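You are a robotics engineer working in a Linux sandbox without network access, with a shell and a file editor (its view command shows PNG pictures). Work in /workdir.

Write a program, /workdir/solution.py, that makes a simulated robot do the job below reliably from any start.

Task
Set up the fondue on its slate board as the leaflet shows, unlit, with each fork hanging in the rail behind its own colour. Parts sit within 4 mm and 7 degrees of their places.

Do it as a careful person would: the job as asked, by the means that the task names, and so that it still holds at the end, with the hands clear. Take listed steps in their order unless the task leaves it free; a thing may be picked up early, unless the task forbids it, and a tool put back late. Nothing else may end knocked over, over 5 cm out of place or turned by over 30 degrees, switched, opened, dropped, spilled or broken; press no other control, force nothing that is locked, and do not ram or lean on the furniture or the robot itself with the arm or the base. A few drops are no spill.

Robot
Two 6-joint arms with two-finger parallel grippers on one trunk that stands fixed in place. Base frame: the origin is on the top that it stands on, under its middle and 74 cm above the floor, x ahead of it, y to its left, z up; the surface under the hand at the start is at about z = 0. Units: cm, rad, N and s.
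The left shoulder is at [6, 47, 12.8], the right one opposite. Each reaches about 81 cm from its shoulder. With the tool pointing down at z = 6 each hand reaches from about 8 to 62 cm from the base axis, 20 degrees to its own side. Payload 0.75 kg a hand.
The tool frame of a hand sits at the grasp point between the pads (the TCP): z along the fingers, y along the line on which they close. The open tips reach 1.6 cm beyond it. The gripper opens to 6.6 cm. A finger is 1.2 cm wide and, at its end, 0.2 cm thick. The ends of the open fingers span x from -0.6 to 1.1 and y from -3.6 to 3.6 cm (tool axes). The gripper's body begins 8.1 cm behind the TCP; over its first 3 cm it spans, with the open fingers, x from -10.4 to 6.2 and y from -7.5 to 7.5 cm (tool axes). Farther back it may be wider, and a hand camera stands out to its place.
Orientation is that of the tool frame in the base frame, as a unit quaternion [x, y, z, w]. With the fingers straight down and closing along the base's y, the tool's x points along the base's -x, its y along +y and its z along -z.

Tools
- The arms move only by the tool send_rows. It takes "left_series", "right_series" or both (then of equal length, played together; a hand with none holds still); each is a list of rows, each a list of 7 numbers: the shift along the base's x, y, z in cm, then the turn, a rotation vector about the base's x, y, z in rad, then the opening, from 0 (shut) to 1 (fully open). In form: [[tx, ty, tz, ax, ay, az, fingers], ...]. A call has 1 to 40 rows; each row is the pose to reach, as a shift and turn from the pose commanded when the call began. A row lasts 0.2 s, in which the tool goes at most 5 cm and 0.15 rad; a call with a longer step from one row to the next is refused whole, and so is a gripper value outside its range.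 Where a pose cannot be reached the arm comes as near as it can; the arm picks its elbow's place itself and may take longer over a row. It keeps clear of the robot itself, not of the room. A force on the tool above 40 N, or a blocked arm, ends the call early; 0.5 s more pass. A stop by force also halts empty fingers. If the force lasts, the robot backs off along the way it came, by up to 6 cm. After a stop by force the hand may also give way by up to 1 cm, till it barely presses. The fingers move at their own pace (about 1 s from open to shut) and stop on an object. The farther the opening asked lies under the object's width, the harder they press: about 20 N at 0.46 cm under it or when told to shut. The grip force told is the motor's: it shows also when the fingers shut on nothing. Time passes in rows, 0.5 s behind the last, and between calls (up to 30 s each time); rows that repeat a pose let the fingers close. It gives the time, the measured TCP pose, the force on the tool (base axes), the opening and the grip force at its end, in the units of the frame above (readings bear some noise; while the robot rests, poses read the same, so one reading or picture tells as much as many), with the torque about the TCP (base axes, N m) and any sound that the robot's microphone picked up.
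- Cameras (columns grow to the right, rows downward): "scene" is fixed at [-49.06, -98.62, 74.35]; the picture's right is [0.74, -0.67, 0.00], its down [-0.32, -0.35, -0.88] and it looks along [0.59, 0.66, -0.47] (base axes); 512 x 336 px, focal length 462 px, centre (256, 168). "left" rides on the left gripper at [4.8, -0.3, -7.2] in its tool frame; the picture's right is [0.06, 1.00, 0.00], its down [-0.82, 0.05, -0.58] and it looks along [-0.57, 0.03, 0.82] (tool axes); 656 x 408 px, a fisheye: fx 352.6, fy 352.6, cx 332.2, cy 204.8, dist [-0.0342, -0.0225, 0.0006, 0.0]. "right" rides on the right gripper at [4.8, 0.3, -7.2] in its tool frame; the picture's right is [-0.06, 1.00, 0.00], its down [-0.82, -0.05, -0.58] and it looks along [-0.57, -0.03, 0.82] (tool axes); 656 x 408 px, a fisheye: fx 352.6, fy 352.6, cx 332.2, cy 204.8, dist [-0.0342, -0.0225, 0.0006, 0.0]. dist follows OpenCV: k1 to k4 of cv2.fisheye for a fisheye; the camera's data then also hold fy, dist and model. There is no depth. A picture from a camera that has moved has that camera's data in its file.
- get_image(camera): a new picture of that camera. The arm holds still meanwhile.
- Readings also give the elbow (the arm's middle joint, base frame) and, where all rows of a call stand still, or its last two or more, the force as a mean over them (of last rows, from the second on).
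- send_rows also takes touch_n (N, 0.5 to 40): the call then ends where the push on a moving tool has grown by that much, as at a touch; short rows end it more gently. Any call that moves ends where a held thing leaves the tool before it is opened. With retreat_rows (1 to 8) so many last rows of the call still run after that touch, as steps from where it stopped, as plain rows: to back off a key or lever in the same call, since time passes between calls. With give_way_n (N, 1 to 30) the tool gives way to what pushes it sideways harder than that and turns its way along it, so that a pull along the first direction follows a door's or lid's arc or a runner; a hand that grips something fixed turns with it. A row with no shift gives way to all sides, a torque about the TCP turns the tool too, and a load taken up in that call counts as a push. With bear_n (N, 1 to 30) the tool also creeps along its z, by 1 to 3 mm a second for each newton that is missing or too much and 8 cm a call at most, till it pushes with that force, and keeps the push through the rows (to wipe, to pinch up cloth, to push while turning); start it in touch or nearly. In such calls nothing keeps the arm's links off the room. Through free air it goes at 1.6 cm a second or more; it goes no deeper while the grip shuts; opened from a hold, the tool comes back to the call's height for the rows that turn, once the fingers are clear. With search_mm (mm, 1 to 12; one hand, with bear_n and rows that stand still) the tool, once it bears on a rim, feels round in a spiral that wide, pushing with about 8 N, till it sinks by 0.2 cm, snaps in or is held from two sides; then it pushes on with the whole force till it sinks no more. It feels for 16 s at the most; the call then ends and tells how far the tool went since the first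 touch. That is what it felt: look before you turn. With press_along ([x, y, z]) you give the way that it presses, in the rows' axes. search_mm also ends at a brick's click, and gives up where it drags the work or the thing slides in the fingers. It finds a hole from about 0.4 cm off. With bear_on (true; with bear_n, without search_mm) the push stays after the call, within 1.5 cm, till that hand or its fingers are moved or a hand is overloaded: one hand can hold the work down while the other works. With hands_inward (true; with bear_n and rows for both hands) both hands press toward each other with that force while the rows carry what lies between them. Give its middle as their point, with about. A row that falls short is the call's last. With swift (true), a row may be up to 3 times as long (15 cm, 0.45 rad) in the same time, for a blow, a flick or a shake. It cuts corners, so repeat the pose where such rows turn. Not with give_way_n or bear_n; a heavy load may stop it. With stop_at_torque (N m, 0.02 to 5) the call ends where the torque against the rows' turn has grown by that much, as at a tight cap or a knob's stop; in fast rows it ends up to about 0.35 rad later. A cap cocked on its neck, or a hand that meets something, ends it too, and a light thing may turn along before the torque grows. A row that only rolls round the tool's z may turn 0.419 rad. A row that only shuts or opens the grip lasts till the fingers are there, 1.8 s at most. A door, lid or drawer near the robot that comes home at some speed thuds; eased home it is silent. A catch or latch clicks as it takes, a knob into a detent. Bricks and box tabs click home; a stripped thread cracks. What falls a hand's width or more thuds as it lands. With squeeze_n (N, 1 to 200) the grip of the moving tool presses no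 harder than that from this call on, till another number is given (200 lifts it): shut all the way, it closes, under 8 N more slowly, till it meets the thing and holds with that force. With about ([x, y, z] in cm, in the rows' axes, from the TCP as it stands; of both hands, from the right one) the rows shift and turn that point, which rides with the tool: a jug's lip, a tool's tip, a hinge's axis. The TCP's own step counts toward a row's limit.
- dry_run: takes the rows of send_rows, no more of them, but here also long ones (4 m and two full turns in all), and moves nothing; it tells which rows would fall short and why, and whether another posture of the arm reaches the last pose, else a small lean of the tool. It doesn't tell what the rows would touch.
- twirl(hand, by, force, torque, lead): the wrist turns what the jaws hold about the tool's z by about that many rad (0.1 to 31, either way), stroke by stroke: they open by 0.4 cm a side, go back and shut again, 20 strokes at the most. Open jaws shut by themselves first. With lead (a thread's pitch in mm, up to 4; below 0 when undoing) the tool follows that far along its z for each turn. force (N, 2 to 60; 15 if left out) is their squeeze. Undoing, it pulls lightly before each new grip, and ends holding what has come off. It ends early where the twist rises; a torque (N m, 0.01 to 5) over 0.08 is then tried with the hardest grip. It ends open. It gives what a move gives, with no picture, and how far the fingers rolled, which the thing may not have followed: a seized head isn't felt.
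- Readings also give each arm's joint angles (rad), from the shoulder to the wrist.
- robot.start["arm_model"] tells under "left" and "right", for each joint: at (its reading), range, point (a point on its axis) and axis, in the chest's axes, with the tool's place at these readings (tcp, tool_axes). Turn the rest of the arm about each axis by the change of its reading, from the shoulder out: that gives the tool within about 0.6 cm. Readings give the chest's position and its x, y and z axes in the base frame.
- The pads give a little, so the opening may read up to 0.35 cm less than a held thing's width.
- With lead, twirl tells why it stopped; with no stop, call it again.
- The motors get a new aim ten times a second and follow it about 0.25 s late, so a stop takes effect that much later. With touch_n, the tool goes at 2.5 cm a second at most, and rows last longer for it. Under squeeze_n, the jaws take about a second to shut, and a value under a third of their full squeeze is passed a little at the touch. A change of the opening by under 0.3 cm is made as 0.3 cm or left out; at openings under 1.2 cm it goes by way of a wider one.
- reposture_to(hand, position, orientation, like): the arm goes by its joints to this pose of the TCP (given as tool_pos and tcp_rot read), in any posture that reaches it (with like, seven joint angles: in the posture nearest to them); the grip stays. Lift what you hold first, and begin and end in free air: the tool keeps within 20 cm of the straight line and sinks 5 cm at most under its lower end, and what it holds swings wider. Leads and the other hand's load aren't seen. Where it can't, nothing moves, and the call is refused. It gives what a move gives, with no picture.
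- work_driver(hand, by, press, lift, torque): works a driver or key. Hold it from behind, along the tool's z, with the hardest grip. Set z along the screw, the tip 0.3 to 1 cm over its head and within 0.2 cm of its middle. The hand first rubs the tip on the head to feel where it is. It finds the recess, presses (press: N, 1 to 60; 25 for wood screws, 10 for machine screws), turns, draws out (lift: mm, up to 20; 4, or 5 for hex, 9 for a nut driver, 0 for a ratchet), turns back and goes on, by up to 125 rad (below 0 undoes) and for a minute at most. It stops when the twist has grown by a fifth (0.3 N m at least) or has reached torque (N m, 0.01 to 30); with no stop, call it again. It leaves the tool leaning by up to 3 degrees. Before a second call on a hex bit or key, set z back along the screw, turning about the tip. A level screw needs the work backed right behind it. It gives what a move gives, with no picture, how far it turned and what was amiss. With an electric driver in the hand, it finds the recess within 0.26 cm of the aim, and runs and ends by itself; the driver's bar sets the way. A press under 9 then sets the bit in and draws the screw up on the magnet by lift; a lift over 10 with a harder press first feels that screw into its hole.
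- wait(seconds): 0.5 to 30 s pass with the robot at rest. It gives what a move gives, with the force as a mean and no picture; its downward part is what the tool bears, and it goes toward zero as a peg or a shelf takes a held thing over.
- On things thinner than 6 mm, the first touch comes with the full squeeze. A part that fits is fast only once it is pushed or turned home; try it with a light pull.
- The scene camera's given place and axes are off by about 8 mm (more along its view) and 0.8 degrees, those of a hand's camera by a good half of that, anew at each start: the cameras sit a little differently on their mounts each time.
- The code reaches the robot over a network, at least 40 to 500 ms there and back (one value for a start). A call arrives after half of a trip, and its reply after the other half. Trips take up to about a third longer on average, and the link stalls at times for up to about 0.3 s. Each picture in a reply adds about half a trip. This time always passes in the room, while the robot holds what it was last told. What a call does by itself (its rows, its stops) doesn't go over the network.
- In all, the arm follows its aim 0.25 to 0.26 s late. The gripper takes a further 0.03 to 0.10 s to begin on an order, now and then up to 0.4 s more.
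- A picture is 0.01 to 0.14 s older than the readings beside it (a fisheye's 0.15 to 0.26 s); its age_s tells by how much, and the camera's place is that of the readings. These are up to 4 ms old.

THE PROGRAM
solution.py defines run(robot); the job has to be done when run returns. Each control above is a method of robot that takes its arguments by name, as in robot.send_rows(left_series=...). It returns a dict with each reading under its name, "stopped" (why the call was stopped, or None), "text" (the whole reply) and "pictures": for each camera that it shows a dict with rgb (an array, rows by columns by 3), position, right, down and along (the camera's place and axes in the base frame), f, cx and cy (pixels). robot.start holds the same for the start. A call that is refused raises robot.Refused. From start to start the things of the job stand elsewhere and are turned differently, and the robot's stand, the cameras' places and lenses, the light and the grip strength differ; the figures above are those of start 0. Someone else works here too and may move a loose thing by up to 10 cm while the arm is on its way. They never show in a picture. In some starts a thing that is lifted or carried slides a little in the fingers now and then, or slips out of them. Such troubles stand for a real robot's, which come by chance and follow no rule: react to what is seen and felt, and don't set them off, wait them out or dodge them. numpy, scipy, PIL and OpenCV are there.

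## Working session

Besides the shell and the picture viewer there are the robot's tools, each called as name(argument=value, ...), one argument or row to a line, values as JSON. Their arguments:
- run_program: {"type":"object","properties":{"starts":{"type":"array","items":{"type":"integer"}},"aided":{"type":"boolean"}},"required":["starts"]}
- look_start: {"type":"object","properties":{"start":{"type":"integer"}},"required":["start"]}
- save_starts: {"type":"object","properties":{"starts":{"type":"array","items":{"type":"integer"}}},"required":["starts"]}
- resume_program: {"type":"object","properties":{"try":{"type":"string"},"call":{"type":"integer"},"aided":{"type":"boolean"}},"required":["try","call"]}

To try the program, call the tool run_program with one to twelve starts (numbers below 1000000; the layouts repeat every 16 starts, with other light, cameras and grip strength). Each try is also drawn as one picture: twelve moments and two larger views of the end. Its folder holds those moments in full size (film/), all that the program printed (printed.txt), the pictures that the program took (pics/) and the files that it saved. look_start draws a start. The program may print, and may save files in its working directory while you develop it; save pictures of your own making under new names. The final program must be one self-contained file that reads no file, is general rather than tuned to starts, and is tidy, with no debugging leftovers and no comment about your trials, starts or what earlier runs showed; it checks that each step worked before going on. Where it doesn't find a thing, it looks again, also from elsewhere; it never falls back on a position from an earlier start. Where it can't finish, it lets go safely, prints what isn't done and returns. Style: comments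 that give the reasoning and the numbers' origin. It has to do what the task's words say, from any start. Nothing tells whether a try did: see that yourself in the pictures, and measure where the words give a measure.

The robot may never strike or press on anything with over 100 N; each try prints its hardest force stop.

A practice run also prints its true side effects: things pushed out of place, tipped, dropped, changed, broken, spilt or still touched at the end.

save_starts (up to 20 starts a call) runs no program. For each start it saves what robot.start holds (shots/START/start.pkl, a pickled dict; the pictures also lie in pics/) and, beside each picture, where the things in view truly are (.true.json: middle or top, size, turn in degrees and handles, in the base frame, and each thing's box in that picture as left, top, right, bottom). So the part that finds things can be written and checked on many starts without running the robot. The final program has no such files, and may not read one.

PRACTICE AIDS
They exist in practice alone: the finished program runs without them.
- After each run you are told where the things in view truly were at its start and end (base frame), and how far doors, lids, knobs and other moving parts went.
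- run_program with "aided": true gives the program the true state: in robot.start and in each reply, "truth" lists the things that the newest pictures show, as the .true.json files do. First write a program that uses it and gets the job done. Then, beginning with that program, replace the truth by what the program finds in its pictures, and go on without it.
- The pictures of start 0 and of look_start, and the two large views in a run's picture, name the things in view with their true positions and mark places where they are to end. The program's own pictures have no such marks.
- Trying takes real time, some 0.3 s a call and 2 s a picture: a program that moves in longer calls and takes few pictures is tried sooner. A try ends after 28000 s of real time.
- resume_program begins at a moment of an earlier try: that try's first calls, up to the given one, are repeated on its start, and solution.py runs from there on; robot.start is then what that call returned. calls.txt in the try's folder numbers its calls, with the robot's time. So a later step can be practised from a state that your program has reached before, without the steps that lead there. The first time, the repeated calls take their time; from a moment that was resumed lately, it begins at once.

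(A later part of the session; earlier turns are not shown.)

```bash
cd /workdir && cat src/75_hands.py
```

```text
# ---------------------------------------------------------------------------------------------
# Taking a part and putting it down
# ---------------------------------------------------------------------------------------------

PUSH = 0.7  # cm of extra lag, some 5 N on these soft arms, tell that the load bears on something


class Hands:
    def __init__(self, bench, eyes):
        self.bench, self.eyes = bench, eyes

    def pick(self, part, move):
        bench, arm, planned = self.bench, move.arm, part.pose
        grip = turn("z", move.roll) @ move.grip
        bench.park(arm.other)
        arm.set_opening(part.opening)
        bench.travel(arm, arm.chain.joints(planned @ grip @ shift(z=-FAR)))
        for distance in (FAR, NEAR):
            arm.settle(part.pose @ grip @ shift(z=-distance), across=0.03 * distance, height=0.08 * distance, angle=0.03, tries=5)
            self.eyes.confirm(part, arm.picture())
            change = to_step(inv(planned) @ part.pose)
            if np.linalg.norm(change[3:]) > 1.5 or np.linalg.norm(change[:3]) > 0.2:
                bench.lose(part)
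                raise Trouble(f"the {part.name} has been moved")
        tool, arm.at_part = part.pose @ grip, True
        arm.glide(tool @ shift(z=-NEAR), tool, 4)
        arm.settle(tool, across=0.12, height=0.12, angle=0.03, tries=4)
        note('  at grip', *arm.miss(tool, np.eye(4)), arm.lag)  #DEV
        arm.set_opening(0.0)
        note('  closed', arm.opening, *arm.miss(tool, np.eye(4)))  #DEV
        if not -0.45 < arm.opening - part.width < 0.5:
            raise Trouble(f"the fingers have not closed on the {part.name}")
        arm.load, arm.held_width, arm.at_part = part, arm.opening, False
        arm.hold = inv(arm.tool) @ tool @ inv(move.grip)
        arm.hold[1, 3] -= point(arm.hold @ move.grip, PINCH)[1]
        depth = depth_at(bench, part, part.pose)
        tool = arm.tool
        if depth:
            arm.glide(tool, shift(z=depth) @ tool, 3 + int(depth / 2))
        arm.glide(shift(z=depth) @ tool, shift(z=depth + HOVER) @ tool, 3)
        note('  lifted', arm.opening, *arm.miss(shift(z=depth + HOVER) @ tool, np.eye(4)), arm.lag)  #DEV

    def watch(self, arm, part, goal):
        """Two pictures of a part at its seat, by the other hand. The hand that has brought it is too
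        near to see enough of it, or of the board."""
        eyes = self.eyes
        bulk = np.vstack([arm.balls(arm.chain.joints(goal @ inv(arm.hold) @ shift(z=-back)), part.opening) for back in (0, NEAR)])
        if isinstance(part, Fork):
            distance, targets = 17, [*apply(goal, [2 * UP, 0.3 * UP, *ring_of_balls(2.5, 0.3, 0, 3)[:, :3]]),
                                     *apply(part.pose, np.outer((-5, 0, 6), UP))]
        else:
            radius = np.hypot(*part.balls[0, :2]) + 2
            distance, targets = 16 + radius, apply(part.pose, [part.level * UP, *ring_of_balls(radius, part.level - 1.2, 0, 8)[:, :3]])
        views = []
        for taken in range(4):
            if len(views) < 2 and (views or taken < 2):
                for view in eyes.look_at(arm.other, part, targets, distance, part.elevation, bulk, views):
                    # In the end only the board counts, but on the way in a part has to meet its true seat.
                    good = eyes.register(view)
                    if part.landmark and (arm.load or not good):
                        good = eyes.register(view, part.landmark)
                    views += [view] * good
        if not views:
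            self.bench.board.lost = True
            raise Trouble("the board is not where it was")
        if len(views) < 2:
            raise Trouble(f"there is no clear view of the {part.name}")
        return views

    def lower(self, arm, goal, depth):
        """Sink the load until it is home or bears on something, then take the push off again. The force
        readings drown in the joints' friction, so a touch is told by the steps that the load fails to follow."""
        part, owed = arm.load, 0.0
        free = arm.aim @ inv(arm.tool)
        for _ in range(50):
            above = part.pose[2, 3] - goal[2, 3]
            threading = 2.4 < above < depth - 1.6  # only a fork's thin shaft is in the hole
            frame = arm.hold @ shift(z=np.clip(-above, max(part.nose[2, 3], -depth), 0))
            twist, offset = arm.miss(goal, frame)
            note('    lower', above, offset[:2], twist, 'lag', arm.lag, 'owed', owed, arm.opening)  #DEV
            if owed > (2.0 if threading else PUSH) or above < (0.2 if owed else 0.03):
                break
            step = 0.9 if threading else min(0.3, above + 0.05)
            arm.correct(frame, 0.4 * twist * (owed < 0.2), (*0.5 * offset[:2], -step))
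            sunk = above - (part.pose[2, 3] - goal[2, 3])
            owed = owed + step - sunk if sunk < 0.4 * step else 0.0
            if not owed:
                free = arm.aim @ inv(arm.tool)
        if owed > 0.3:
            arm.steer(free @ arm.tool)
        return above

    def insert(self, arm, goal, depth):
        """Measure the load just over its seat and lower it; if it catches on the rim, lift it and measure anew."""
        part = arm.load
        for _ in range(8):
            arm.settle(shift(z=depth + 1.2) @ goal @ part.nose, arm.hold @ part.nose, across=0.2, height=0.4, angle=0.03, tries=5)
            before = part.pose @ part.nose
            self.eyes.measure_hold(arm, self.watch(arm, part, goal))
            surprise = np.linalg.norm((part.pose @ part.nose - before)[:3, 3])
            if surprise > 2.0:
                raise Trouble(f"the {part.name} has shifted in the fingers")
            if surprise > 0.8:
                continue
            arm.settle(shift(z=depth + 0.35) @ goal @ part.nose, arm.hold @ part.nose, across=0.05, height=0.15, tries=8)
            above = self.lower(arm, goal, depth)
            note('  lowered', above, part.pose[2, 3] - goal[2, 3], truly(part))  #DEV
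            if above < min(0.5 * depth, 1.8):
                return
            arm.other.picture()  #DEV
            arm.glide(arm.tool, shift(z=max(depth - above, 0) + 1) @ arm.tool, 1 + int(max(depth - above, 0)))
        raise Trouble(f"the {part.name} does not go in")

    def place(self, arm, goal):
        bench, part = self.bench, arm.load
        depth = depth_at(bench, part, goal)
        bench.park(arm.other)
        bench.travel(arm, arm.chain.joints(shift(z=depth + HOVER) @ goal @ inv(arm.hold)))
        if depth:
            self.insert(arm, goal, depth)
        else:
            arm.settle(shift(z=1.5) @ goal, arm.hold, across=0.3, height=0.4, angle=0.03, tries=5)
            self.lower(arm, goal, depth)
        arm.load, arm.at_part = None, True
        arm.set_opening(part.opening)
        drop = part.pose[2, 3] - goal[2, 3]
        if isinstance(part, Fork) and depth and drop > 0.3:
            # It had caught on its ferrule and may have turned as it slid home; a pinch squares it again.
            arm.settle(goal, arm.hold, across=0.1, tries=4)
            arm.set_opening(0.0)
            arm.set_opening(part.opening)
        self.withdraw(arm)
        part.lost = True  # until it has been seen
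        views = [hand.picture() for hand in bench.arms]
        if not self.eyes.inspect(part, goal, [view for view in views if depth and self.eyes.register(view)] or views) and depth:
            self.eyes.inspect(part, goal, self.watch(arm, part, goal))
        self.eyes.used.clear()
        note('  placed', to_step(inv(goal) @ part.pose).round(2), truly(part))  #DEV

    def give_up(self, arm):
        """With no way left to a free place, rest the load on whatever is under it and let go."""
        part = arm.load
        if part:
            try:
                self.lower(arm, shift(z=-20) @ part.pose, 0.0)
            finally:
                arm.load, arm.at_part, part.lost = None, True, True
            self.withdraw(arm)

    def withdraw(self, arm):
        """Get a hand out into the free: backward and open if it is empty, straight up with a load."""
        if arm.overstretched:
            arm.bend_elbow()
        tool, part, at_part, arm.at_part = arm.tool, arm.load, arm.at_part, False
        if part:
            rises = shift(z=np.arange(part.depth + HOVER + 1))
            room = np.minimum(gap(carry(rises @ part.pose, part.balls), self.bench.solids([part])), HOVER - 1)
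            arm.glide(tool, rises[room.argmax()] @ tool, room.argmax())
        elif arm.grip == 0 and not at_part:  # its load has slipped out, and may stand just below
            arm.glide(tool, shift(z=HOVER) @ tool, 2)
            arm.set_opening(FULL_OPENING)
        elif at_part:
            if arm.grip == 0:
                arm.set_opening(arm.opening + 2.0)
            arm.glide(tool, tool @ shift(z=-NEAR), 4)
            arm.glide(tool @ shift(z=-NEAR), tool @ shift(z=-FAR), 1)
```

run_program(
  starts=[17,18,19,21,22,23],
  aided=true,
)

```text
start 17: the program ran to its end; ended at 1350 s after 960 calls; force stops 0; side effects: none; picture: runs/021_start17/film.png
truly, at the start (base frame, cm): fondue board middle [42.3, -3.2, 6.3], turned -92.0 degrees; burner holder middle [23.7, -11.4, 1.1], turned 31.0 degrees; fuel tin middle [13.2, -13.9, 1.6], turned 177.0 degrees; flame regulator middle [11.4, 5.8, 0.9], turned 110.0 degrees; pot stand middle [22.0, 24.5, 3.5], turned 66.0 degrees; fondue pot middle [43.6, 24.6, 3.6], turned 143.0 degrees; splash guard middle [30.2, 47.4, 1.1], turned -4.0 degrees; fondue fork middle [32.5, -37.6, 1.8], turned -87.0 degrees; fondue fork middle [31.7, -25.0, 1.8], turned -87.0 degrees; fondue fork middle [33.0, -46.0, 1.8], turned -87.0 degrees; fondue fork middle [32.0, -29.2, 1.8], turned -87.0 degrees; fondue fork middle [32.7, -41.8, 1.8], turned -87.0 degrees; fondue fork middle [32.2, -33.4, 1.8], turned -87.0 degrees; fork rest middle [33.6, -35.4, 0.8], turned -87.0 degrees; leaflet middle [69.3, -33.3, 13.3], turned -96.0 degrees
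truly, at the end (base frame, cm): fondue board middle [42.3, -3.2, 6.3], turned -92.0 degrees; burner holder middle [40.1, -3.1, 2.5], turned 103.0 degrees; fuel tin middle [40.1, -3.2, 3.4], turned 40.0 degrees; flame regulator middle [37.4, -3.0, 5.0], turned 179.0 degrees; pot stand middle [40.2, -3.1, 4.9], turned -92.0 degrees; fondue pot middle [40.2, -3.0, 11.3], turned 89.0 degrees; splash guard middle [40.2, -2.9, 15.2], turned -176.0 degrees; fondue fork middle [51.0, 6.5, 11.3], turned -92.0 degrees; fondue fork middle [50.9, 2.5, 11.3], turned -92.0 degrees; fondue fork middle [50.8, -1.5, 11.3], turned -92.0 degrees; fondue fork middle [50.6, -5.5, 11.3], turned -92.0 degrees; fondue fork middle [50.5, -9.4, 11.3], turned -92.0 degrees; fondue fork middle [50.4, -13.4, 11.3], turned -92.0 degrees; fork rest middle [33.6, -35.4, 0.8], turned -87.0 degrees
The fondue is set up.

start 18: the program ran to its end; ended at 1535 s after 1129 calls; force stops 0; side effects: none; picture: runs/021_start18/film.png
truly, at the start (base frame, cm): fondue board middle [48.4, -1.3, 6.3], turned -2.0 degrees; burner holder middle [34.4, 19.1, 1.1], turned -102.0 degrees; fuel tin middle [17.4, 8.6, 1.6], turned -6.0 degrees; flame regulator middle [23.5, -9.4, 0.9], turned -25.0 degrees; pot stand middle [18.4, 23.1, 3.5], turned 166.0 degrees; fondue pot middle [47.9, 31.6, 3.6], turned -176.0 degrees; splash guard middle [27.5, 41.3, 1.1], turned -133.0 degrees; fondue fork middle [28.3, -37.8, 1.8], turned -68.0 degrees; fondue fork middle [23.5, -26.1, 1.8], turned -68.0 degrees; fondue fork middle [31.5, -45.5, 1.8], turned -68.0 degrees; fondue fork middle [25.1, -30.0, 1.8], turned -68.0 degrees; fondue fork middle [29.9, -41.7, 1.8], turned -68.0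 degrees; fondue fork middle [26.7, -33.9, 1.8], turned -68.0 degrees; fork rest middle [28.7, -35.3, 0.8], turned -68.0 degrees; leaflet middle [60.9, -39.1, 13.3], turned -82.0 degrees
truly, at the end (base frame, cm): fondue board middle [48.4, -1.3, 6.3], turned -2.0 degrees; burner holder middle [48.2, -3.4, 2.5], turned -104.0 degrees; fuel tin middle [48.2, -3.5, 3.4], turned -51.0 degrees; flame regulator middle [48.3, -6.2, 5.0], turned -91.0 degrees; pot stand middle [48.3, -3.4, 4.9], turned 118.0 degrees; fondue pot middle [48.2, -3.5, 11.3], turned 177.0 degrees; splash guard middle [48.3, -3.6, 15.2], turned 135.0 degrees; fondue fork middle [38.5, 7.4, 11.3], turned -1.0 degrees; fondue fork middle [42.6, 7.3, 11.3], turned -1.0 degrees; fondue fork middle [46.6, 7.1, 11.3], turned -2.0 degrees; fondue fork middle [50.5, 7.0, 11.3], turned -1.0 degrees; fondue fork middle [54.6, 6.9, 11.3], turned -2.0 degrees; fondue fork middle [58.6, 6.8, 11.3], turned -2.0 degrees; fork rest middle [28.7, -35.3, 0.8], turned -68.0 degrees; leaflet middle [60.9, -39.1, 13.3], turned -82.0 degrees
Setback: the left arm finds no free way.
Setback: the left arm finds no free way.
Setback: the left arm finds no free way.
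Setback: the left arm finds no free way.
The fondue is set up.

start 19: the program ran to its end; ended at 1361 s after 964 calls; force stops 0; side effects: none; picture: runs/021_start19/film.png
truly, at the start (base frame, cm): fondue board middle [36.2, 0.8, 6.3], turned -95.0 degrees; burner holder middle [32.3, 22.3, 1.1], turned 112.0 degrees; fuel tin middle [12.9, 11.4, 1.6], turned -114.0 degrees; flame regulator middle [15.5, -2.5, 0.9], turned -112.0 degrees; pot stand middle [10.2, 27.4, 3.5], turned -143.0 degrees; fondue pot middle [53.4, 31.0, 3.6], turned 46.0 degrees; splash guard middle [29.9, 42.5, 1.1], turned 99.0 degrees; fondue fork middle [36.9, -32.8, 1.8], turned -90.0 degrees; fondue fork middle [36.9, -20.2, 1.8], turned -90.0 degrees; fondue fork middle [36.9, -41.2, 1.8], turned -90.0 degrees; fondue fork middle [36.9, -24.4, 1.8], turned -90.0 degrees; fondue fork middle [36.9, -37.0, 1.8], turned -90.0 degrees; fondue fork middle [36.9, -28.6, 1.8], turned -90.0 degrees; fork rest middle [38.2, -30.7, 0.8], turned -90.0 degrees; leaflet middle [65.0, -31.6, 13.3], turned -85.0 degrees
truly, at the end (base frame, cm): fondue board middle [36.2, 0.8, 6.3], turned -95.0 degrees; burner holder middle [34.1, 1.0, 2.5], turned -148.0 degrees; fuel tin middle [34.0, 1.0, 3.4], turned 15.0 degrees; flame regulator middle [31.4, 1.2, 5.0], turned 175.0 degrees; pot stand middle [34.0, 1.0, 4.9], turned 25.0 degrees; fondue pot middle [33.9, 1.1, 11.3], turned 84.0 degrees; splash guard middle [33.9, 1.1, 15.2], turned -85.0 degrees; fondue fork middle [45.6, 9.9, 11.3], turned -95.0 degrees; fondue fork middle [45.1, 5.9, 11.3], turned -96.0 degrees; fondue fork middle [44.7, 2.0, 11.3], turned -95.0 degrees; fondue fork middle [44.4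, -2.0, 11.3], turned -95.0 degrees; fondue fork middle [44.0, -6.0, 11.3], turned -95.0 degrees; fondue fork middle [43.7, -9.9, 11.3], turned -95.0 degrees; fork rest middle [38.2, -30.7, 0.8], turned -90.0 degrees
Setback: the splash guard has slipped out.
The fondue is set up.

start 21: the program ran to its end; ended at 1623 s after 1028 calls; force stops 0; side effects: none; picture: runs/021_start21/film.png
truly, at the start (base frame, cm): fondue board middle [35.5, 5.5, 6.3], turned -89.0 degrees; burner holder middle [14.9, 8.8, 1.1], turned 106.0 degrees; fuel tin middle [17.5, 0.8, 1.6], turned -178.0 degrees; flame regulator middle [12.9, -7.9, 0.9], turned 171.0 degrees; pot stand middle [8.6, 21.2, 3.5], turned -101.0 degrees; fondue pot middle [46.8, 36.8, 3.6], turned -165.0 degrees; splash guard middle [27.9, 56.6, 1.1], turned 171.0 degrees; fondue fork middle [37.7, -27.9, 1.8], turned -91.0 degrees; fondue fork middle [37.9, -15.3, 1.8], turned -91.0 degrees; fondue fork middle [37.5, -36.3, 1.8], turned -91.0 degrees; fondue fork middle [37.8, -19.5, 1.8], turned -91.0 degrees; fondue fork middle [37.6, -32.1, 1.8], turned -91.0 degrees; fondue fork middle [37.7, -23.7, 1.8], turned -91.0 degrees; fork rest middle [39.0, -25.9, 0.8], turned -91.0 degrees; leaflet middle [64.0, -27.8, 13.3], turned -83.0 degrees
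truly, at the end (base frame, cm): fondue board middle [35.5, 5.5, 6.3], turned -89.0 degrees; burner holder middle [33.3, 5.4, 2.5], turned 17.0 degrees; fuel tin middle [33.3, 5.3, 3.4], turned -12.0 degrees; flame regulator middle [30.8, 5.3, 5.0], turned -179.0 degrees; pot stand middle [33.3, 5.5, 4.9], turned 151.0 degrees; fondue pot middle [33.3, 5.4, 11.3], turned 92.0 degrees; splash guard middle [33.3, 5.4, 15.2], turned -7.0 degrees; fondue fork middle [43.7, 15.7, 11.3], turned -89.0 degrees; fondue fork middle [43.8, 11.7, 11.3], turned -89.0 degrees; fondue fork middle [43.9, 7.7, 11.3], turned -88.0 degrees; fondue fork middle [44.0, 3.7, 11.3], turned -88.0 degrees; fondue fork middle [44.1, -0.3, 11.3], turned -88.0 degrees; fondue fork middle [44.2, -4.2, 11.3], turned -88.0 degrees; fork rest middle [39.1, -25.7, 0.8], turned -91.0 degrees
The fondue is set up.

start 22: the program ran to its end; ended at 1630 s after 1132 calls; force stops 0; side effects: none; picture: runs/021_start22/film.png
truly, at the start (base frame, cm): fondue board middle [39.9, -3.5, 6.3], turned -91.0 degrees; burner holder middle [18.0, 10.2, 1.1], turned -14.0 degrees; fuel tin middle [14.7, -9.3, 1.6], turned 145.0 degrees; flame regulator middle [23.7, -7.3, 0.9], turned -88.0 degrees; pot stand middle [29.5, 19.5, 3.5], turned -91.0 degrees; fondue pot middle [48.6, 26.1, 3.6], turned -53.0 degrees; splash guard middle [27.2, 44.5, 1.1], turned 165.0 degrees; fondue fork middle [28.5, -38.3, 1.8], turned -71.0 degrees; fondue fork middle [24.3, -26.4, 1.8], turned -71.0 degrees; fondue fork middle [31.3, -46.2, 1.8], turned -71.0 degrees; fondue fork middle [25.7, -30.3, 1.8], turned -71.0 degrees; fondue fork middle [29.9, -42.2, 1.8], turned -71.0 degrees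; fondue fork middle [27.1, -34.3, 1.8], turned -71.0 degrees; fork rest middle [29.0, -35.9, 0.8], turned -71.0 degrees; leaflet middle [65.0, -34.7, 13.3], turned -82.0 degrees
truly, at the end (base frame, cm): fondue board middle [39.9, -3.5, 6.3], turned -91.0 degrees; burner holder middle [37.8, -3.5, 2.5], turned -28.0 degrees; fuel tin middle [37.8, -3.5, 3.4], turned 25.0 degrees; flame regulator middle [35.1, -3.6, 5.0], turned 180.0 degrees; pot stand middle [37.8, -3.5, 4.9], turned 149.0 degrees; fondue pot middle [37.7, -3.5, 11.3], turned -91.0 degrees; splash guard middle [37.6, -3.5, 15.2], turned 12.0 degrees; fondue fork middle [48.4, 6.4, 11.3], turned -91.0 degrees; fondue fork middle [48.4, 2.4, 11.3], turned -91.0 degrees; fondue fork middle [48.4, -1.6, 11.3], turned -91.0 degrees; fondue fork middle [48.3, -5.6, 11.3], turned -91.0 degrees; fondue fork middle [48.2, -9.6, 11.3], turned -91.0 degrees; fondue fork middle [48.2, -13.7, 11.3], turned -91.0 degrees; fork rest middle [29.0, -35.9, 0.8], turned -71.0 degrees
Setback: the burner holder is not where it was.
Setback: the fondue pot has been moved.
The fondue is set up.

start 23: the program ran to its end; ended at 1369 s after 1085 calls; force stops 0; side effects: none; picture: runs/021_start23/film.png
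truly, at the start (base frame, cm): fondue board middle [37.5, 6.2, 6.3], turned -90.0 degrees; burner holder middle [13.9, 8.8, 1.1], turned -151.0 degrees; fuel tin middle [21.9, 18.2, 1.6], turned 137.0 degrees; flame regulator middle [14.6, -3.1, 0.9], turned 172.0 degrees; pot stand middle [30.2, 34.2, 3.5], turned -176.0 degrees; fondue pot middle [48.5, 40.4, 3.6], turned -62.0 degrees; splash guard middle [27.5, 53.8, 1.1], turned -74.0 degrees; fondue fork middle [29.9, -26.0, 1.8], turned -97.0 degrees; fondue fork middle [31.5, -13.5, 1.8], turned -97.0 degrees; fondue fork middle [28.9, -34.4, 1.8], turned -97.0 degrees; fondue fork middle [31.0, -17.7, 1.8], turned -97.0 degrees; fondue fork middle [29.4, -30.2, 1.8], turned -97.0 degrees; fondue fork middle [30.4, -21.9, 1.8], turned -97.0 degrees; fork rest middle [31.5, -24.1, 0.8], turned -97.0 degrees; leaflet middle [54.1, -32.9, 13.3], turned -88.0 degrees
truly, at the end (base frame, cm): fondue board middle [37.5, 6.2, 6.3], turned -90.0 degrees; burner holder middle [35.3, 6.2, 2.5], turned 151.0 degrees; fuel tin middle [35.3, 6.2, 3.4], turned 50.0 degrees; flame regulator middle [32.7, 6.2, 5.0], turned -180.0 degrees; pot stand middle [35.3, 6.1, 4.9], turned 31.0 degrees; fondue pot middle [35.3, 6.2, 11.3], turned -90.0 degrees; splash guard middle [35.2, 6.2, 15.2], turned -28.0 degrees; fondue fork middle [45.8, 16.2, 11.3], turned -90.0 degrees; fondue fork middle [45.8, 12.2, 11.3], turned -90.0 degrees; fondue fork middle [45.9, 8.2, 11.3], turned -90.0 degrees; fondue fork middle [45.9, 4.3, 11.3], turned -89.0 degrees; fondue fork middle [46.0, 0.2, 11.3], turned -90.0 degrees; fondue fork middle [46.0, -3.7, 11.3], turned -89.0 degrees; leaflet middle [54.1, -32.9, 13.3], turned -88.0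 degrees; fork rest middle [31.5, -24.1, 0.8], turned -97.0 degrees
The fondue is set up.
```

```bash
cd /workdir && cat src/40_arm.py src/50_bench.py
```

```text
# ---------------------------------------------------------------------------------------------
# An arm: its calibration, its bulk, and how it is moved
# ---------------------------------------------------------------------------------------------

FULL_OPENING = 6.6
ROW_SHIFT, ROW_TURN = 4.0, 0.13  # per row; send_rows allows 5 cm and 0.15 rad
BLOCKED_LAG = 1.9                # twice as much as friction holds a sinking hand back
ROWS_PER_CALL = 20               # keeps a call's whole turn under half a circle
TRAVEL_REACH = 58.3              # shoulder to wrist; a long move may overshoot by 2 cm, and must not stretch the arm
HEAVY_REACH = 55.5               # beyond it the elbow's friction under the pot reads as over 20 N even at rest

# The hand as balls in the tool's frame (a finger's y counts from its gripping face), from the
# task's figures and side views of the gripper: slide, camera, motor, bracket and wrist.
FINGER_BALLS = np.array([(0.1, 0.2, 1.3, 0.27), (0.7, 0.2, 1.3, 0.27), (0.0, 0.4, 0.5, 0.5), (0.75, 0.4, 0.5, 0.5),
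                         (-0.1, 0.7, -0.8, 0.8), (0.8, 0.7, -0.8, 0.8), (0.3, 1.1, -2.6, 1.5), (0.3, 2.2, -5.2, 2.5)])
PALM_BALLS = np.array([(0.3, -5.2, -8.8, 2.7), (0.3, -1.8, -8.8, 2.7), (0.3, 1.8, -8.8, 2.7), (0.3, 5.2, -8.8, 2.7),
                       (5.0, 0, -7.9, 1.7), (-1.5, 0, -12, 3.6), (1.0, 0, -16, 3.8), (0, 0, -20, 3.8),
                       (-5.5, 0, -12.5, 2.5), (-8.6, 0, -11.5, 3.0)])
FOREARM_BALLS = 5


def finger_balls(opening):
    finger = FINGER_BALLS + (0, opening / 2, 0, 0)
    return np.vstack([finger, finger * (1, -1, 1, 1)])


class Arm:
    # What is calibrated, with its expected size: six joint zeros (the wrist's make up the "2 to 6
    # degrees"), the shoulder's place, and the camera's turn and shift on its mount.
    ERROR_SIZES = np.array([0.025, 0.01, 0.01, 0.07, 0.05, 0.05, 0.7, 0.7, 0.2] + [0.006] * 3 + [0.6] * 3)

    def __init__(self, robot, side):
        start = robot.start
        self.robot, self.side, self.other = robot, side, None
        shoulder = np.add(start["arm_model"][side]["point"][1], start["chest position"])
        self.as_read = Chain(shoulder, 1 if side == "right" else -1, np.zeros(6))
        self.load, self.hold = None, None  # the thing in the hand, and its pose in the tool's frame
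        self.held_width = 0.0             # the opening when it was gripped
        self.at_part = False              # whether its fingers stand round a part that it does not hold
        self.read(start)
        self.command, self.grip = self.reading, 1.0
        self.slack = np.zeros(6)  # how far each joint is reckoned to stick behind its command
        picture, camera = start["pictures"][side], np.eye(4)
        camera[:3] = np.stack([picture[key] for key in ("right", "down", "along", "position")], 1)
        self.given_mount = to_pose(to_step(inv(self.reading) @ camera))
        self.set_errors(np.zeros(15))
        self.parked = self.as_read.joints(shift(*shoulder + (20, 0, 17)) @ aimed(0.0, 0.0))  # high, at its own side

    def set_errors(self, errors):
        self.errors = errors
        self.chain = Chain(self.as_read.shoulder + errors[6:9], self.as_read.sense, errors[:6])
        self.mount = self.given_mount @ to_pose(errors[9:])

    def read(self, reply):
        self.reading = shift(*reply[self.side + "_tool_pos"])
        self.reading[:3, :3] = Rotation.from_quat(reply[self.side + "_tcp_rot"]).as_matrix()
        self.q = self.as_read.joints(self.reading)  # finer than the joints' own 1.5 mrad steps
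        self.overstretched = reply[self.side + "_joint angles"][3] < ELBOW_CRANK + 0.05
        self.opening = reply[self.side + "_grip_width"]
        if self.load:
            self.load.pose = self.tool @ self.hold

    @property
    def tool(self):
        """Where the tool truly is."""
        return self.chain.tool(self.q)

    @property
    def aim(self):
        """Where it has been sent, the joints' sticking allowed for."""
        return self.chain.tool(self.as_read.joints(self.command) - self.slack)

    @property
    def friction(self):
        """How far a joint's command has to lead before it moves: three quarters of what slow moves
        show, so that making up for it never overshoots. The shoulder's grows with its load."""
        reach = np.linalg.norm((point(self.reading, (0, 0, -HAND)) - self.as_read.shoulder)[:2])
        return np.array([0.0018, 0.002 + 0.00018 * reach, 0.005, 0.0015, 0.002, 0.0005])

    @property
    def lag(self):
        """How far the tool stands above its aim. Friction makes up to 1 cm of it, the rest is a push."""
        return self.reading[2, 3] - self.command[2, 3]

    def camera(self, q):
        return self.chain.tool(q) @ self.mount

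    def bearing(self, place):
        return np.arctan2(place[1] - self.chain.shoulder[1], place[0] - self.chain.shoulder[0])

    def balls(self, q, opening=None, loaded=True):
        """The bulk of forearm, hand and load."""
        _, wrist, tool = self.chain.frames(q)
        sets = [carry(wrist, np.array([(0, 0, -6.0 * (i + 1), 3.6) for i in range(FOREARM_BALLS)])),
                carry(tool, finger_balls(self.opening if opening is None else opening)), carry(tool, PALM_BALLS)]
        if loaded and self.load:
            sets.append(carry(tool @ self.hold, self.load.balls))
        return np.concatenate(sets, -2)

    def upper_balls(self, q):
        return carry(self.chain.frames(q)[0], np.array([(-2, 0, -d, 4.5) for d in (6, 13, 20, 27)]))

    def send(self, commands):
        """Play commanded poses, one a row."""
        for i in range(0, len(commands), ROWS_PER_CALL):
            batch = np.array(commands[i:i + ROWS_PER_CALL])
            rows = np.c_[batch[:, :3, 3] - self.command[:3, 3], to_step(batch @ inv(self.command))[:, :3],
                         np.full(len(batch), self.grip)]
            try:
                reply = self.robot.send_rows(**{self.side + "_series": rows.tolist()})
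            except self.robot.Refused as refusal:
                raise Trouble(f"a move was refused: {refusal}")
            self.read(reply)
            self.other.read(reply)
            for step in np.diff(self.as_read.joints(np.concatenate([self.command[None], batch])), axis=0):
                self.slack = np.clip(self.slack + step, -self.friction, self.friction)
            self.command = batch[-1]
            lag = to_step(inv(self.reading) @ self.command)
            # Friction and the pot's weight explain up to 4 cm and 0.1 rad of lag; more is a push.
            stopped = (reply["stopped"] or "short" in reply["text"]
                       or np.linalg.norm(lag[3:]) > 5.5 or np.linalg.norm(lag[:3]) > 0.2)
            if stopped:
                self.command = self.reading
            if self.load and self.opening < 0.4 * self.held_width:
                part, self.load = self.load, None
                part.lost, part.fallen = True, True
                raise Trouble(f"the {part.name} has slipped out")
            if stopped:
                raise Trouble(f"the {self.side} arm was stopped")

    def rows_needed(self, poses):
        """The steps from each pose to the next, and the number of rows up to each pose."""
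        steps = to_step(inv(poses[:-1]) @ poses[1:])
        rows = np.maximum(np.linalg.norm(steps[:, 3:], axis=1) / ROW_SHIFT, np.linalg.norm(steps[:, :3], axis=1) / ROW_TURN)
        if self.load and self.load.heavy:
            # Under 1.2 rad the loaded elbow's friction reads as over 40 N on the tool, unless it bends slowly.
            rows = np.maximum(rows, abs(np.diff(np.minimum(self.as_read.joints(poses)[:, 2], 1.2))) / 0.03)
        return steps, np.r_[0, np.cumsum(rows + 1e-9)]

    def play(self, poses, pace):
        """Go through finely spaced commands, easing in and out."""
        poses = np.concatenate([self.command[None], poses])
        steps, rows = self.rows_needed(poses)
        count = int(np.ceil(rows[-1] / pace))
        speeds = np.r_[0.35, 0.7, np.ones(count - 2), 0.7, 0.35] if count > 1 else np.ones(1)
        where = np.interp(np.cumsum(speeds) / speeds.sum() * rows[-1], rows, np.arange(len(rows)))
        index = np.minimum(where.astype(int), len(steps) - 1)
        self.send(poses[index] @ to_pose(steps[index] * (where - index)[:, None]))

    def drawn_in(self, poses, reach=TRAVEL_REACH):
        wrists = point(poses, (0, 0, -HAND)) - self.as_read.shoulder
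        excess = np.maximum(np.linalg.norm(wrists, axis=-1, keepdims=True) - reach, 0)
        return shift(*(-excess * unit(wrists)).T) @ poses

    def follow(self, path, pace=1.0):
        """Travel through free air along a path of joint readings. The robot takes each call's rows
        about 1.5 % amiss, so after each call the command is reckoned anew from the reading."""
        poses = self.drawn_in(self.as_read.tool(path))
        calls = np.ceil(self.rows_needed(poses)[1][-1] / pace / (ROWS_PER_CALL - 4))
        for piece in np.array_split(poses[1:], min(calls, len(poses) - 1)):
            self.play(piece, pace)
            self.command = self.as_read.tool(self.q + self.slack)

    def bend_elbow(self):
        """An elbow that has snapped through straight only comes back by its joints."""
        goal = self.drawn_in(self.reading)
        try:
            self.read(self.robot.reposture_to(hand=self.side, position=goal[:3, 3].tolist(),
                                              orientation=Rotation.from_matrix(goal[:3, :3]).as_quat().tolist(),
                                              like=np.insert(self.as_read.joints(goal), 2, 0.0).tolist()))
        except self.robot.Refused as refusal:
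            raise Trouble(f"a move was refused: {refusal}")
        self.command = self.reading

    def straight(self, start, end):
        """Joint readings along the straight way between two true poses."""
        step = to_step(inv(start) @ end)
        count = 2 + int(max(np.linalg.norm(step[3:]), np.linalg.norm(step[:3]) * 20))
        return self.chain.joints(start @ to_pose(np.linspace(0, 1, count)[:, None] * step))

    def steer(self, aim):
        """Go to a new aim on a straight line; joints that have to turn back get their lead at once."""
        path = self.straight(self.aim, aim)
        if joint_room(path[-1]) < min(-0.12, joint_room(path[0])) or np.abs(np.diff(path, axis=0)).max() > 1:
            raise Trouble(f"the {self.side} arm is at the end of its reach")
        way = path[-1] - path[0]
        lead = self.slack + np.minimum(abs(way) / 0.003, 1) * (np.sign(way) * self.friction - self.slack)
        self.play(self.as_read.tool(path[1:] + lead), pace=0.5)

    def nudge(self, offset):
        self.steer(shift(*offset) @ self.aim)

    def miss(self, goal, frame):
        """The turn and shift (world axes) that would bring a frame riding on the tool to its goal."""
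        now = self.tool @ frame
        return to_step(goal @ inv(now))[:3], goal[:3, 3] - now[:3, 3]

    def correct(self, frame, twist, offset):
        """Add a turn about that frame's origin and a shift to the aim."""
        pivot = (self.aim @ frame)[:3, 3]
        self.steer(to_pose([*twist, *pivot + offset]) @ shift(*-pivot) @ self.aim)

    def settle(self, goal, frame=np.eye(4), across=0.06, height=0.2, angle=0.015, tries=12):
        """Bring a frame on the tool to its goal. The joints stick up to 1 cm short of their aim, so
        what is missing is added to the aim until the readings agree. Returns whether they do."""
        for _ in range(tries):
            twist, offset = self.miss(goal, frame)
            turned, level = np.linalg.norm(twist) < angle, abs(offset[2]) < height
            if turned and level and np.linalg.norm(offset[:2]) < across:
                return True
            if self.lag > BLOCKED_LAG and offset[2] < 0:
                break
            self.correct(frame, twist * (0.0 if turned else 0.7), offset * (0.85, 0.85, 0.3 if level else 0.85))
        return False

    def glide(self, start, goal, steps, frame=np.eye(4)):
        """Go along a line in steps, each of which also makes up for the error of the one before."""
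        for waypoint in np.linspace(start, goal, steps + 1)[1:]:
            twist, offset = self.miss(waypoint, frame)
            if self.lag > BLOCKED_LAG and offset[2] < 0:
                raise Trouble(f"the {self.side} hand has come down on something")
            self.correct(frame, 0.6 * twist, offset)

    def set_opening(self, width):
        """The fingers need about a second for their whole way, and may begin 0.5 s late."""
        self.grip = float(np.clip(width / FULL_OPENING, 0, 1))
        self.send([self.command] * (2 + int(abs(width - self.opening) * 0.7)))

    def picture(self):
        self.send([self.command])  # a picture is up to 0.26 s old, so the arm has to rest first
        return View(self.robot.get_image(camera=self.side)["pictures"][self.side], self)


# ---------------------------------------------------------------------------------------------
# The bench: what stands where, and how a hand gets about without touching it
# ---------------------------------------------------------------------------------------------

TABLE = Solid((-200, -200, -9), (200, 200, 0))
ROBOT_SOLIDS = [tube(4.8, 0, 90),  # the trunk, and each arm's foot plate and column
                *(tube(radius, 0, top, x=6, y=y) for radius, top in ((10.8, 1.2), (6.5, 9)) for y in (47, -47))]
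TRAVEL_MARGIN = 3.0  # on the move the tool trails and sags by up to 2 cm
DETOURS = ((0, 0), (5, 0), (10, 0), (16, 4), (3, 10), (12, 12), (22, 12))  # up, and back toward the shoulder


class Bench:
    def __init__(self, robot):
        self.arms = left, right = Arm(robot, "left"), Arm(robot, "right")
        left.other, right.other = right, left
        self.board = Thing("board", board_shape, BOARD_SOLIDS, level=RAIL_TOP)
        self.board.niches = [np.eye(4)]  # where it was
        self.rest = Thing("fork rest", rest_shape, level=0.5, period=PI, patches=("wood", grid(span(8.4, 4.2), (-2, 2), [0.6])), least_credit=0.45,
                          solids=[Solid((-12.2, -6.2, 0), (12.2, 6.2, 0.6)),
                                  *(Solid((-12.2, y - 0.5, 0), (12.2, y + 0.5, 1.3)) for y in (-5.2, 5.2))])
        self.leaflet = Thing("leaflet", leaflet_shape, [Solid((-21, -1, -15), (21, 30, 0), pose=LEAFLET_FACE)], level=0.5,
                             patches=("steel", apply(LEAFLET_FACE, grid((-18, -3, 2, 18), (3, 7), [0]))))
        self.leaflet.headings = span(0.7, 0.02) - PI / 2  # it faces the reader
        self.parts = the_parts()
        self.things = [self.board, self.rest, self.leaflet, *self.parts]
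        # Until the table has been surveyed: the rail's height everywhere, and a leaflet anywhere beyond x = 42.
        self.unexplored = [Solid((-9, -99, 0), (99, 99, RAIL_TOP)),
                           Solid((0, -99, 0), (40, 99, 30), pose=shift(x=42) @ turn("y", PI / 6))]

    def standing(self):
        return [thing for thing in self.things if thing.pose is not None and not thing.fallen]

    def solids(self, without=()):
        things = [t for t in self.standing() if t not in without]
        return [TABLE, *ROBOT_SOLIDS] + [solid.at(t.pose) for t in things for solid in t.solids]

    def riders(self, support):
        """The parts that are on the board, or on the fork rest."""
        if support not in (self.board, self.rest) or support.pose is None:
            return []
        return [part for part in self.parts if part.pose is not None and not self.holder(part) and part.pose[2, 3] > 1
                and (abs(point(inv(support.pose), part.pose[:3, 3])[:2]) < support.solids[0].high[:2]).all()]

    def put(self, thing, pose):
        """Note where a thing has been found. What is on it has moved with it."""
        if thing.pose is not None and 0 < thing.period < 2 * PI and lean(pose) < 0.1:
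            change = heading(pose) - heading(thing.pose)
            pose = pose @ turn("z", wrap(change, thing.period) - change)
        for part in self.riders(thing):
            part.pose = pose @ inv(thing.pose) @ part.pose
        thing.pose, thing.lost, thing.fallen, thing.vain_searches = pose, False, False, 0

    def lose(self, part):
        """A part is not where it was: it has been moved, or else what it is on."""
        part.lost = True
        for support in (self.board, self.rest):
            support.lost |= part in self.riders(support)

    def could_rest(self, thing, pose):
        """Whether a part would neither float there nor be sunk in something."""
        if not isinstance(thing, Part) or any(np.allclose(pose, self.board.pose @ niche) for niche in thing.niches):
            return True
        cores = thing.balls * (1, 1, 1, 0)
        room, usual = gap(carry(pose, cores), self.solids([thing])), gap(carry(thing.lyings[0], cores), [TABLE])
        return room > 0.3 and (room < usual + 0.9 or self.rest.lost)

    def holder(self, part):
        return next((arm for arm in self.arms if arm.load is part), None)

    def exposed(self, thing, pose):
        """A thing's shape less the samples that other things hide, found by probing along the sight lines."""
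        solids = [solid.at(t.pose) for t in self.standing() for solid in t.solids
                  if t is not thing and np.linalg.norm((t.pose - pose)[:2, 3]) < 25]
        ranges = np.geomspace(0.5, 14, 24)[:, None]

        def shape(eye):
            outline = thing.shape_at(pose)(eye)
            places = apply(pose, outline[:, :3])
            rays = np.c_[unit(point(pose, eye) - places), np.full(len(places), 0.05)]
            return outline[gap(np.pad(places, ((0, 0), (0, 1)))[:, None] + rays[:, None] * ranges, solids) > 0]
        return shape

    def clearance(self, arm, q):
        """The free space round an arm and its load, for each of a stack of postures."""
        balls, upper = arm.balls(q), arm.upper_balls(q)
        other = np.vstack([arm.other.balls(arm.other.q), arm.other.upper_balls(arm.other.q)])
        return np.minimum.reduce([gap(balls, self.solids([arm.load]) + self.unexplored),
                                  gap_between(np.concatenate([balls, upper], -2), other),
                                  gap_between(balls[..., FOREARM_BALLS:, :], upper)])

    def backed_off(self, arm, q, up, back):
        tool = arm.chain.tool(q)
        bearing = arm.bearing(point(tool, (0, 0, -HAND)))
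        there = shift(-back * np.cos(bearing), -back * np.sin(bearing), up) @ tool
        there = arm.drawn_in(there, HEAVY_REACH if arm.load and arm.load.heavy else TRAVEL_REACH)
        return np.clip(arm.chain.joints(there), JOINT_LOW, JOINT_HIGH)

    def path_through(self, arm, stops):
        """Joint readings through the stops, about 1.5 cm apart."""
        legs = [np.linspace(a, b, 2 + int(effort(a, b) / 1.5))[1:] for a, b in zip(stops, stops[1:])]
        path = np.vstack([stops[0], *legs])
        if arm.load and arm.load.keep_level:
            tools = arm.chain.tool(path)
            wanted = np.einsum("nij,nj->ni", tools[:, :3, :3], unit(np.linspace(*tools[[0, -1], 2, :3], len(path))))
            wrists = tools @ shift(z=-HAND)
            for _ in range(2):
                righting = Rotation.from_rotvec(np.cross(wanted, UP))
                wrists[:, :3, :3], wanted = righting.as_matrix() @ wrists[:, :3, :3], righting.apply(wanted)
            level = arm.chain.joints(wrists @ shift(z=HAND))
            path = np.clip(path + wrap(level - path), np.minimum(JOINT_LOW, path), np.maximum(JOINT_HIGH, path))
        return path

    def route(self, arm, goal):
        """The shortest way, straight or by backed-off postures, that keeps the margin; else one found by chance.
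        Near its ends a way only has to gain room steadily."""
        ends = [[self.backed_off(arm, q, *detour) for detour in DETOURS] for q in (arm.q, goal)]
        ways = [(arm.q, a, b, goal) for a, b in itertools.product(*ends)]
        ways += [(arm.q, a, arm.parked, b, goal) for a, b in itertools.product(ends[0][::2], ends[1][::2])]
        ways.sort(key=lambda stops: sum(map(effort, stops, stops[1:])))
        by_chance = ((arm.q, *(self.backed_off(arm, q, *CHANCE.uniform(0, (22, reach))) for q, reach in
                               ((arm.q, 12), (CHANCE.uniform(0, 1, 6) * (goal - arm.q) + arm.q, 28), (goal, 12))), goal)
                     for _ in range(100))
        best, best_lack = None, TRAVEL_MARGIN / 2
        for stops in itertools.chain(ways, by_chance):
            path = self.path_through(arm, stops)
            room = self.clearance(arm, path)
            gone = np.r_[0, np.cumsum(effort(path[:-1], path[1:]))]
            need = np.minimum(np.minimum(room[0] + 0.15 * gone, room[-1] + 0.15 * (gone[-1] - gone)), TRAVEL_MARGIN)
            lack = ((need - room) * TRAVEL_MARGIN / np.maximum(need, 1.0)).max()
            if lack < 0.4:
                return path
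            if lack < best_lack:
                best, best_lack = path, lack
        return best

    def travel(self, arm, goal):
        path = self.route(arm, goal)
        if path is None:
            raise Trouble(f"the {arm.side} arm finds no free way")
        arm.follow(path, pace=0.7 if arm.load else 1.0)

    def park(self, arm):
        if effort(arm.q, arm.parked) > 8:
            self.travel(arm, arm.parked)

    def viewpoints(self, arm, target, distances, elevations, rolls, margin=TRAVEL_MARGIN):
        """Free postures from which the camera looks at a point. The picture spans 0.03 to 1.2 rad off
        the tool's z, and from 0.45 rad on the fingers hide its sides; the point is put at 0.35 or 0.6."""
        azimuth, distance, elevation, roll, off = grid(BEARINGS, distances, elevations, rolls, (0.35, 0.6)).T
        q = arm.chain.joints(shift(*target) @ aimed(azimuth, PI / 2 - elevation) @ turn("z", roll) @ shift(z=-distance)
                             @ turn("y", off) @ shift(*-arm.mount[:3, 3]))
        q = q[joint_room(q) > 0]
        return q[self.clearance(arm, q) > margin]
```

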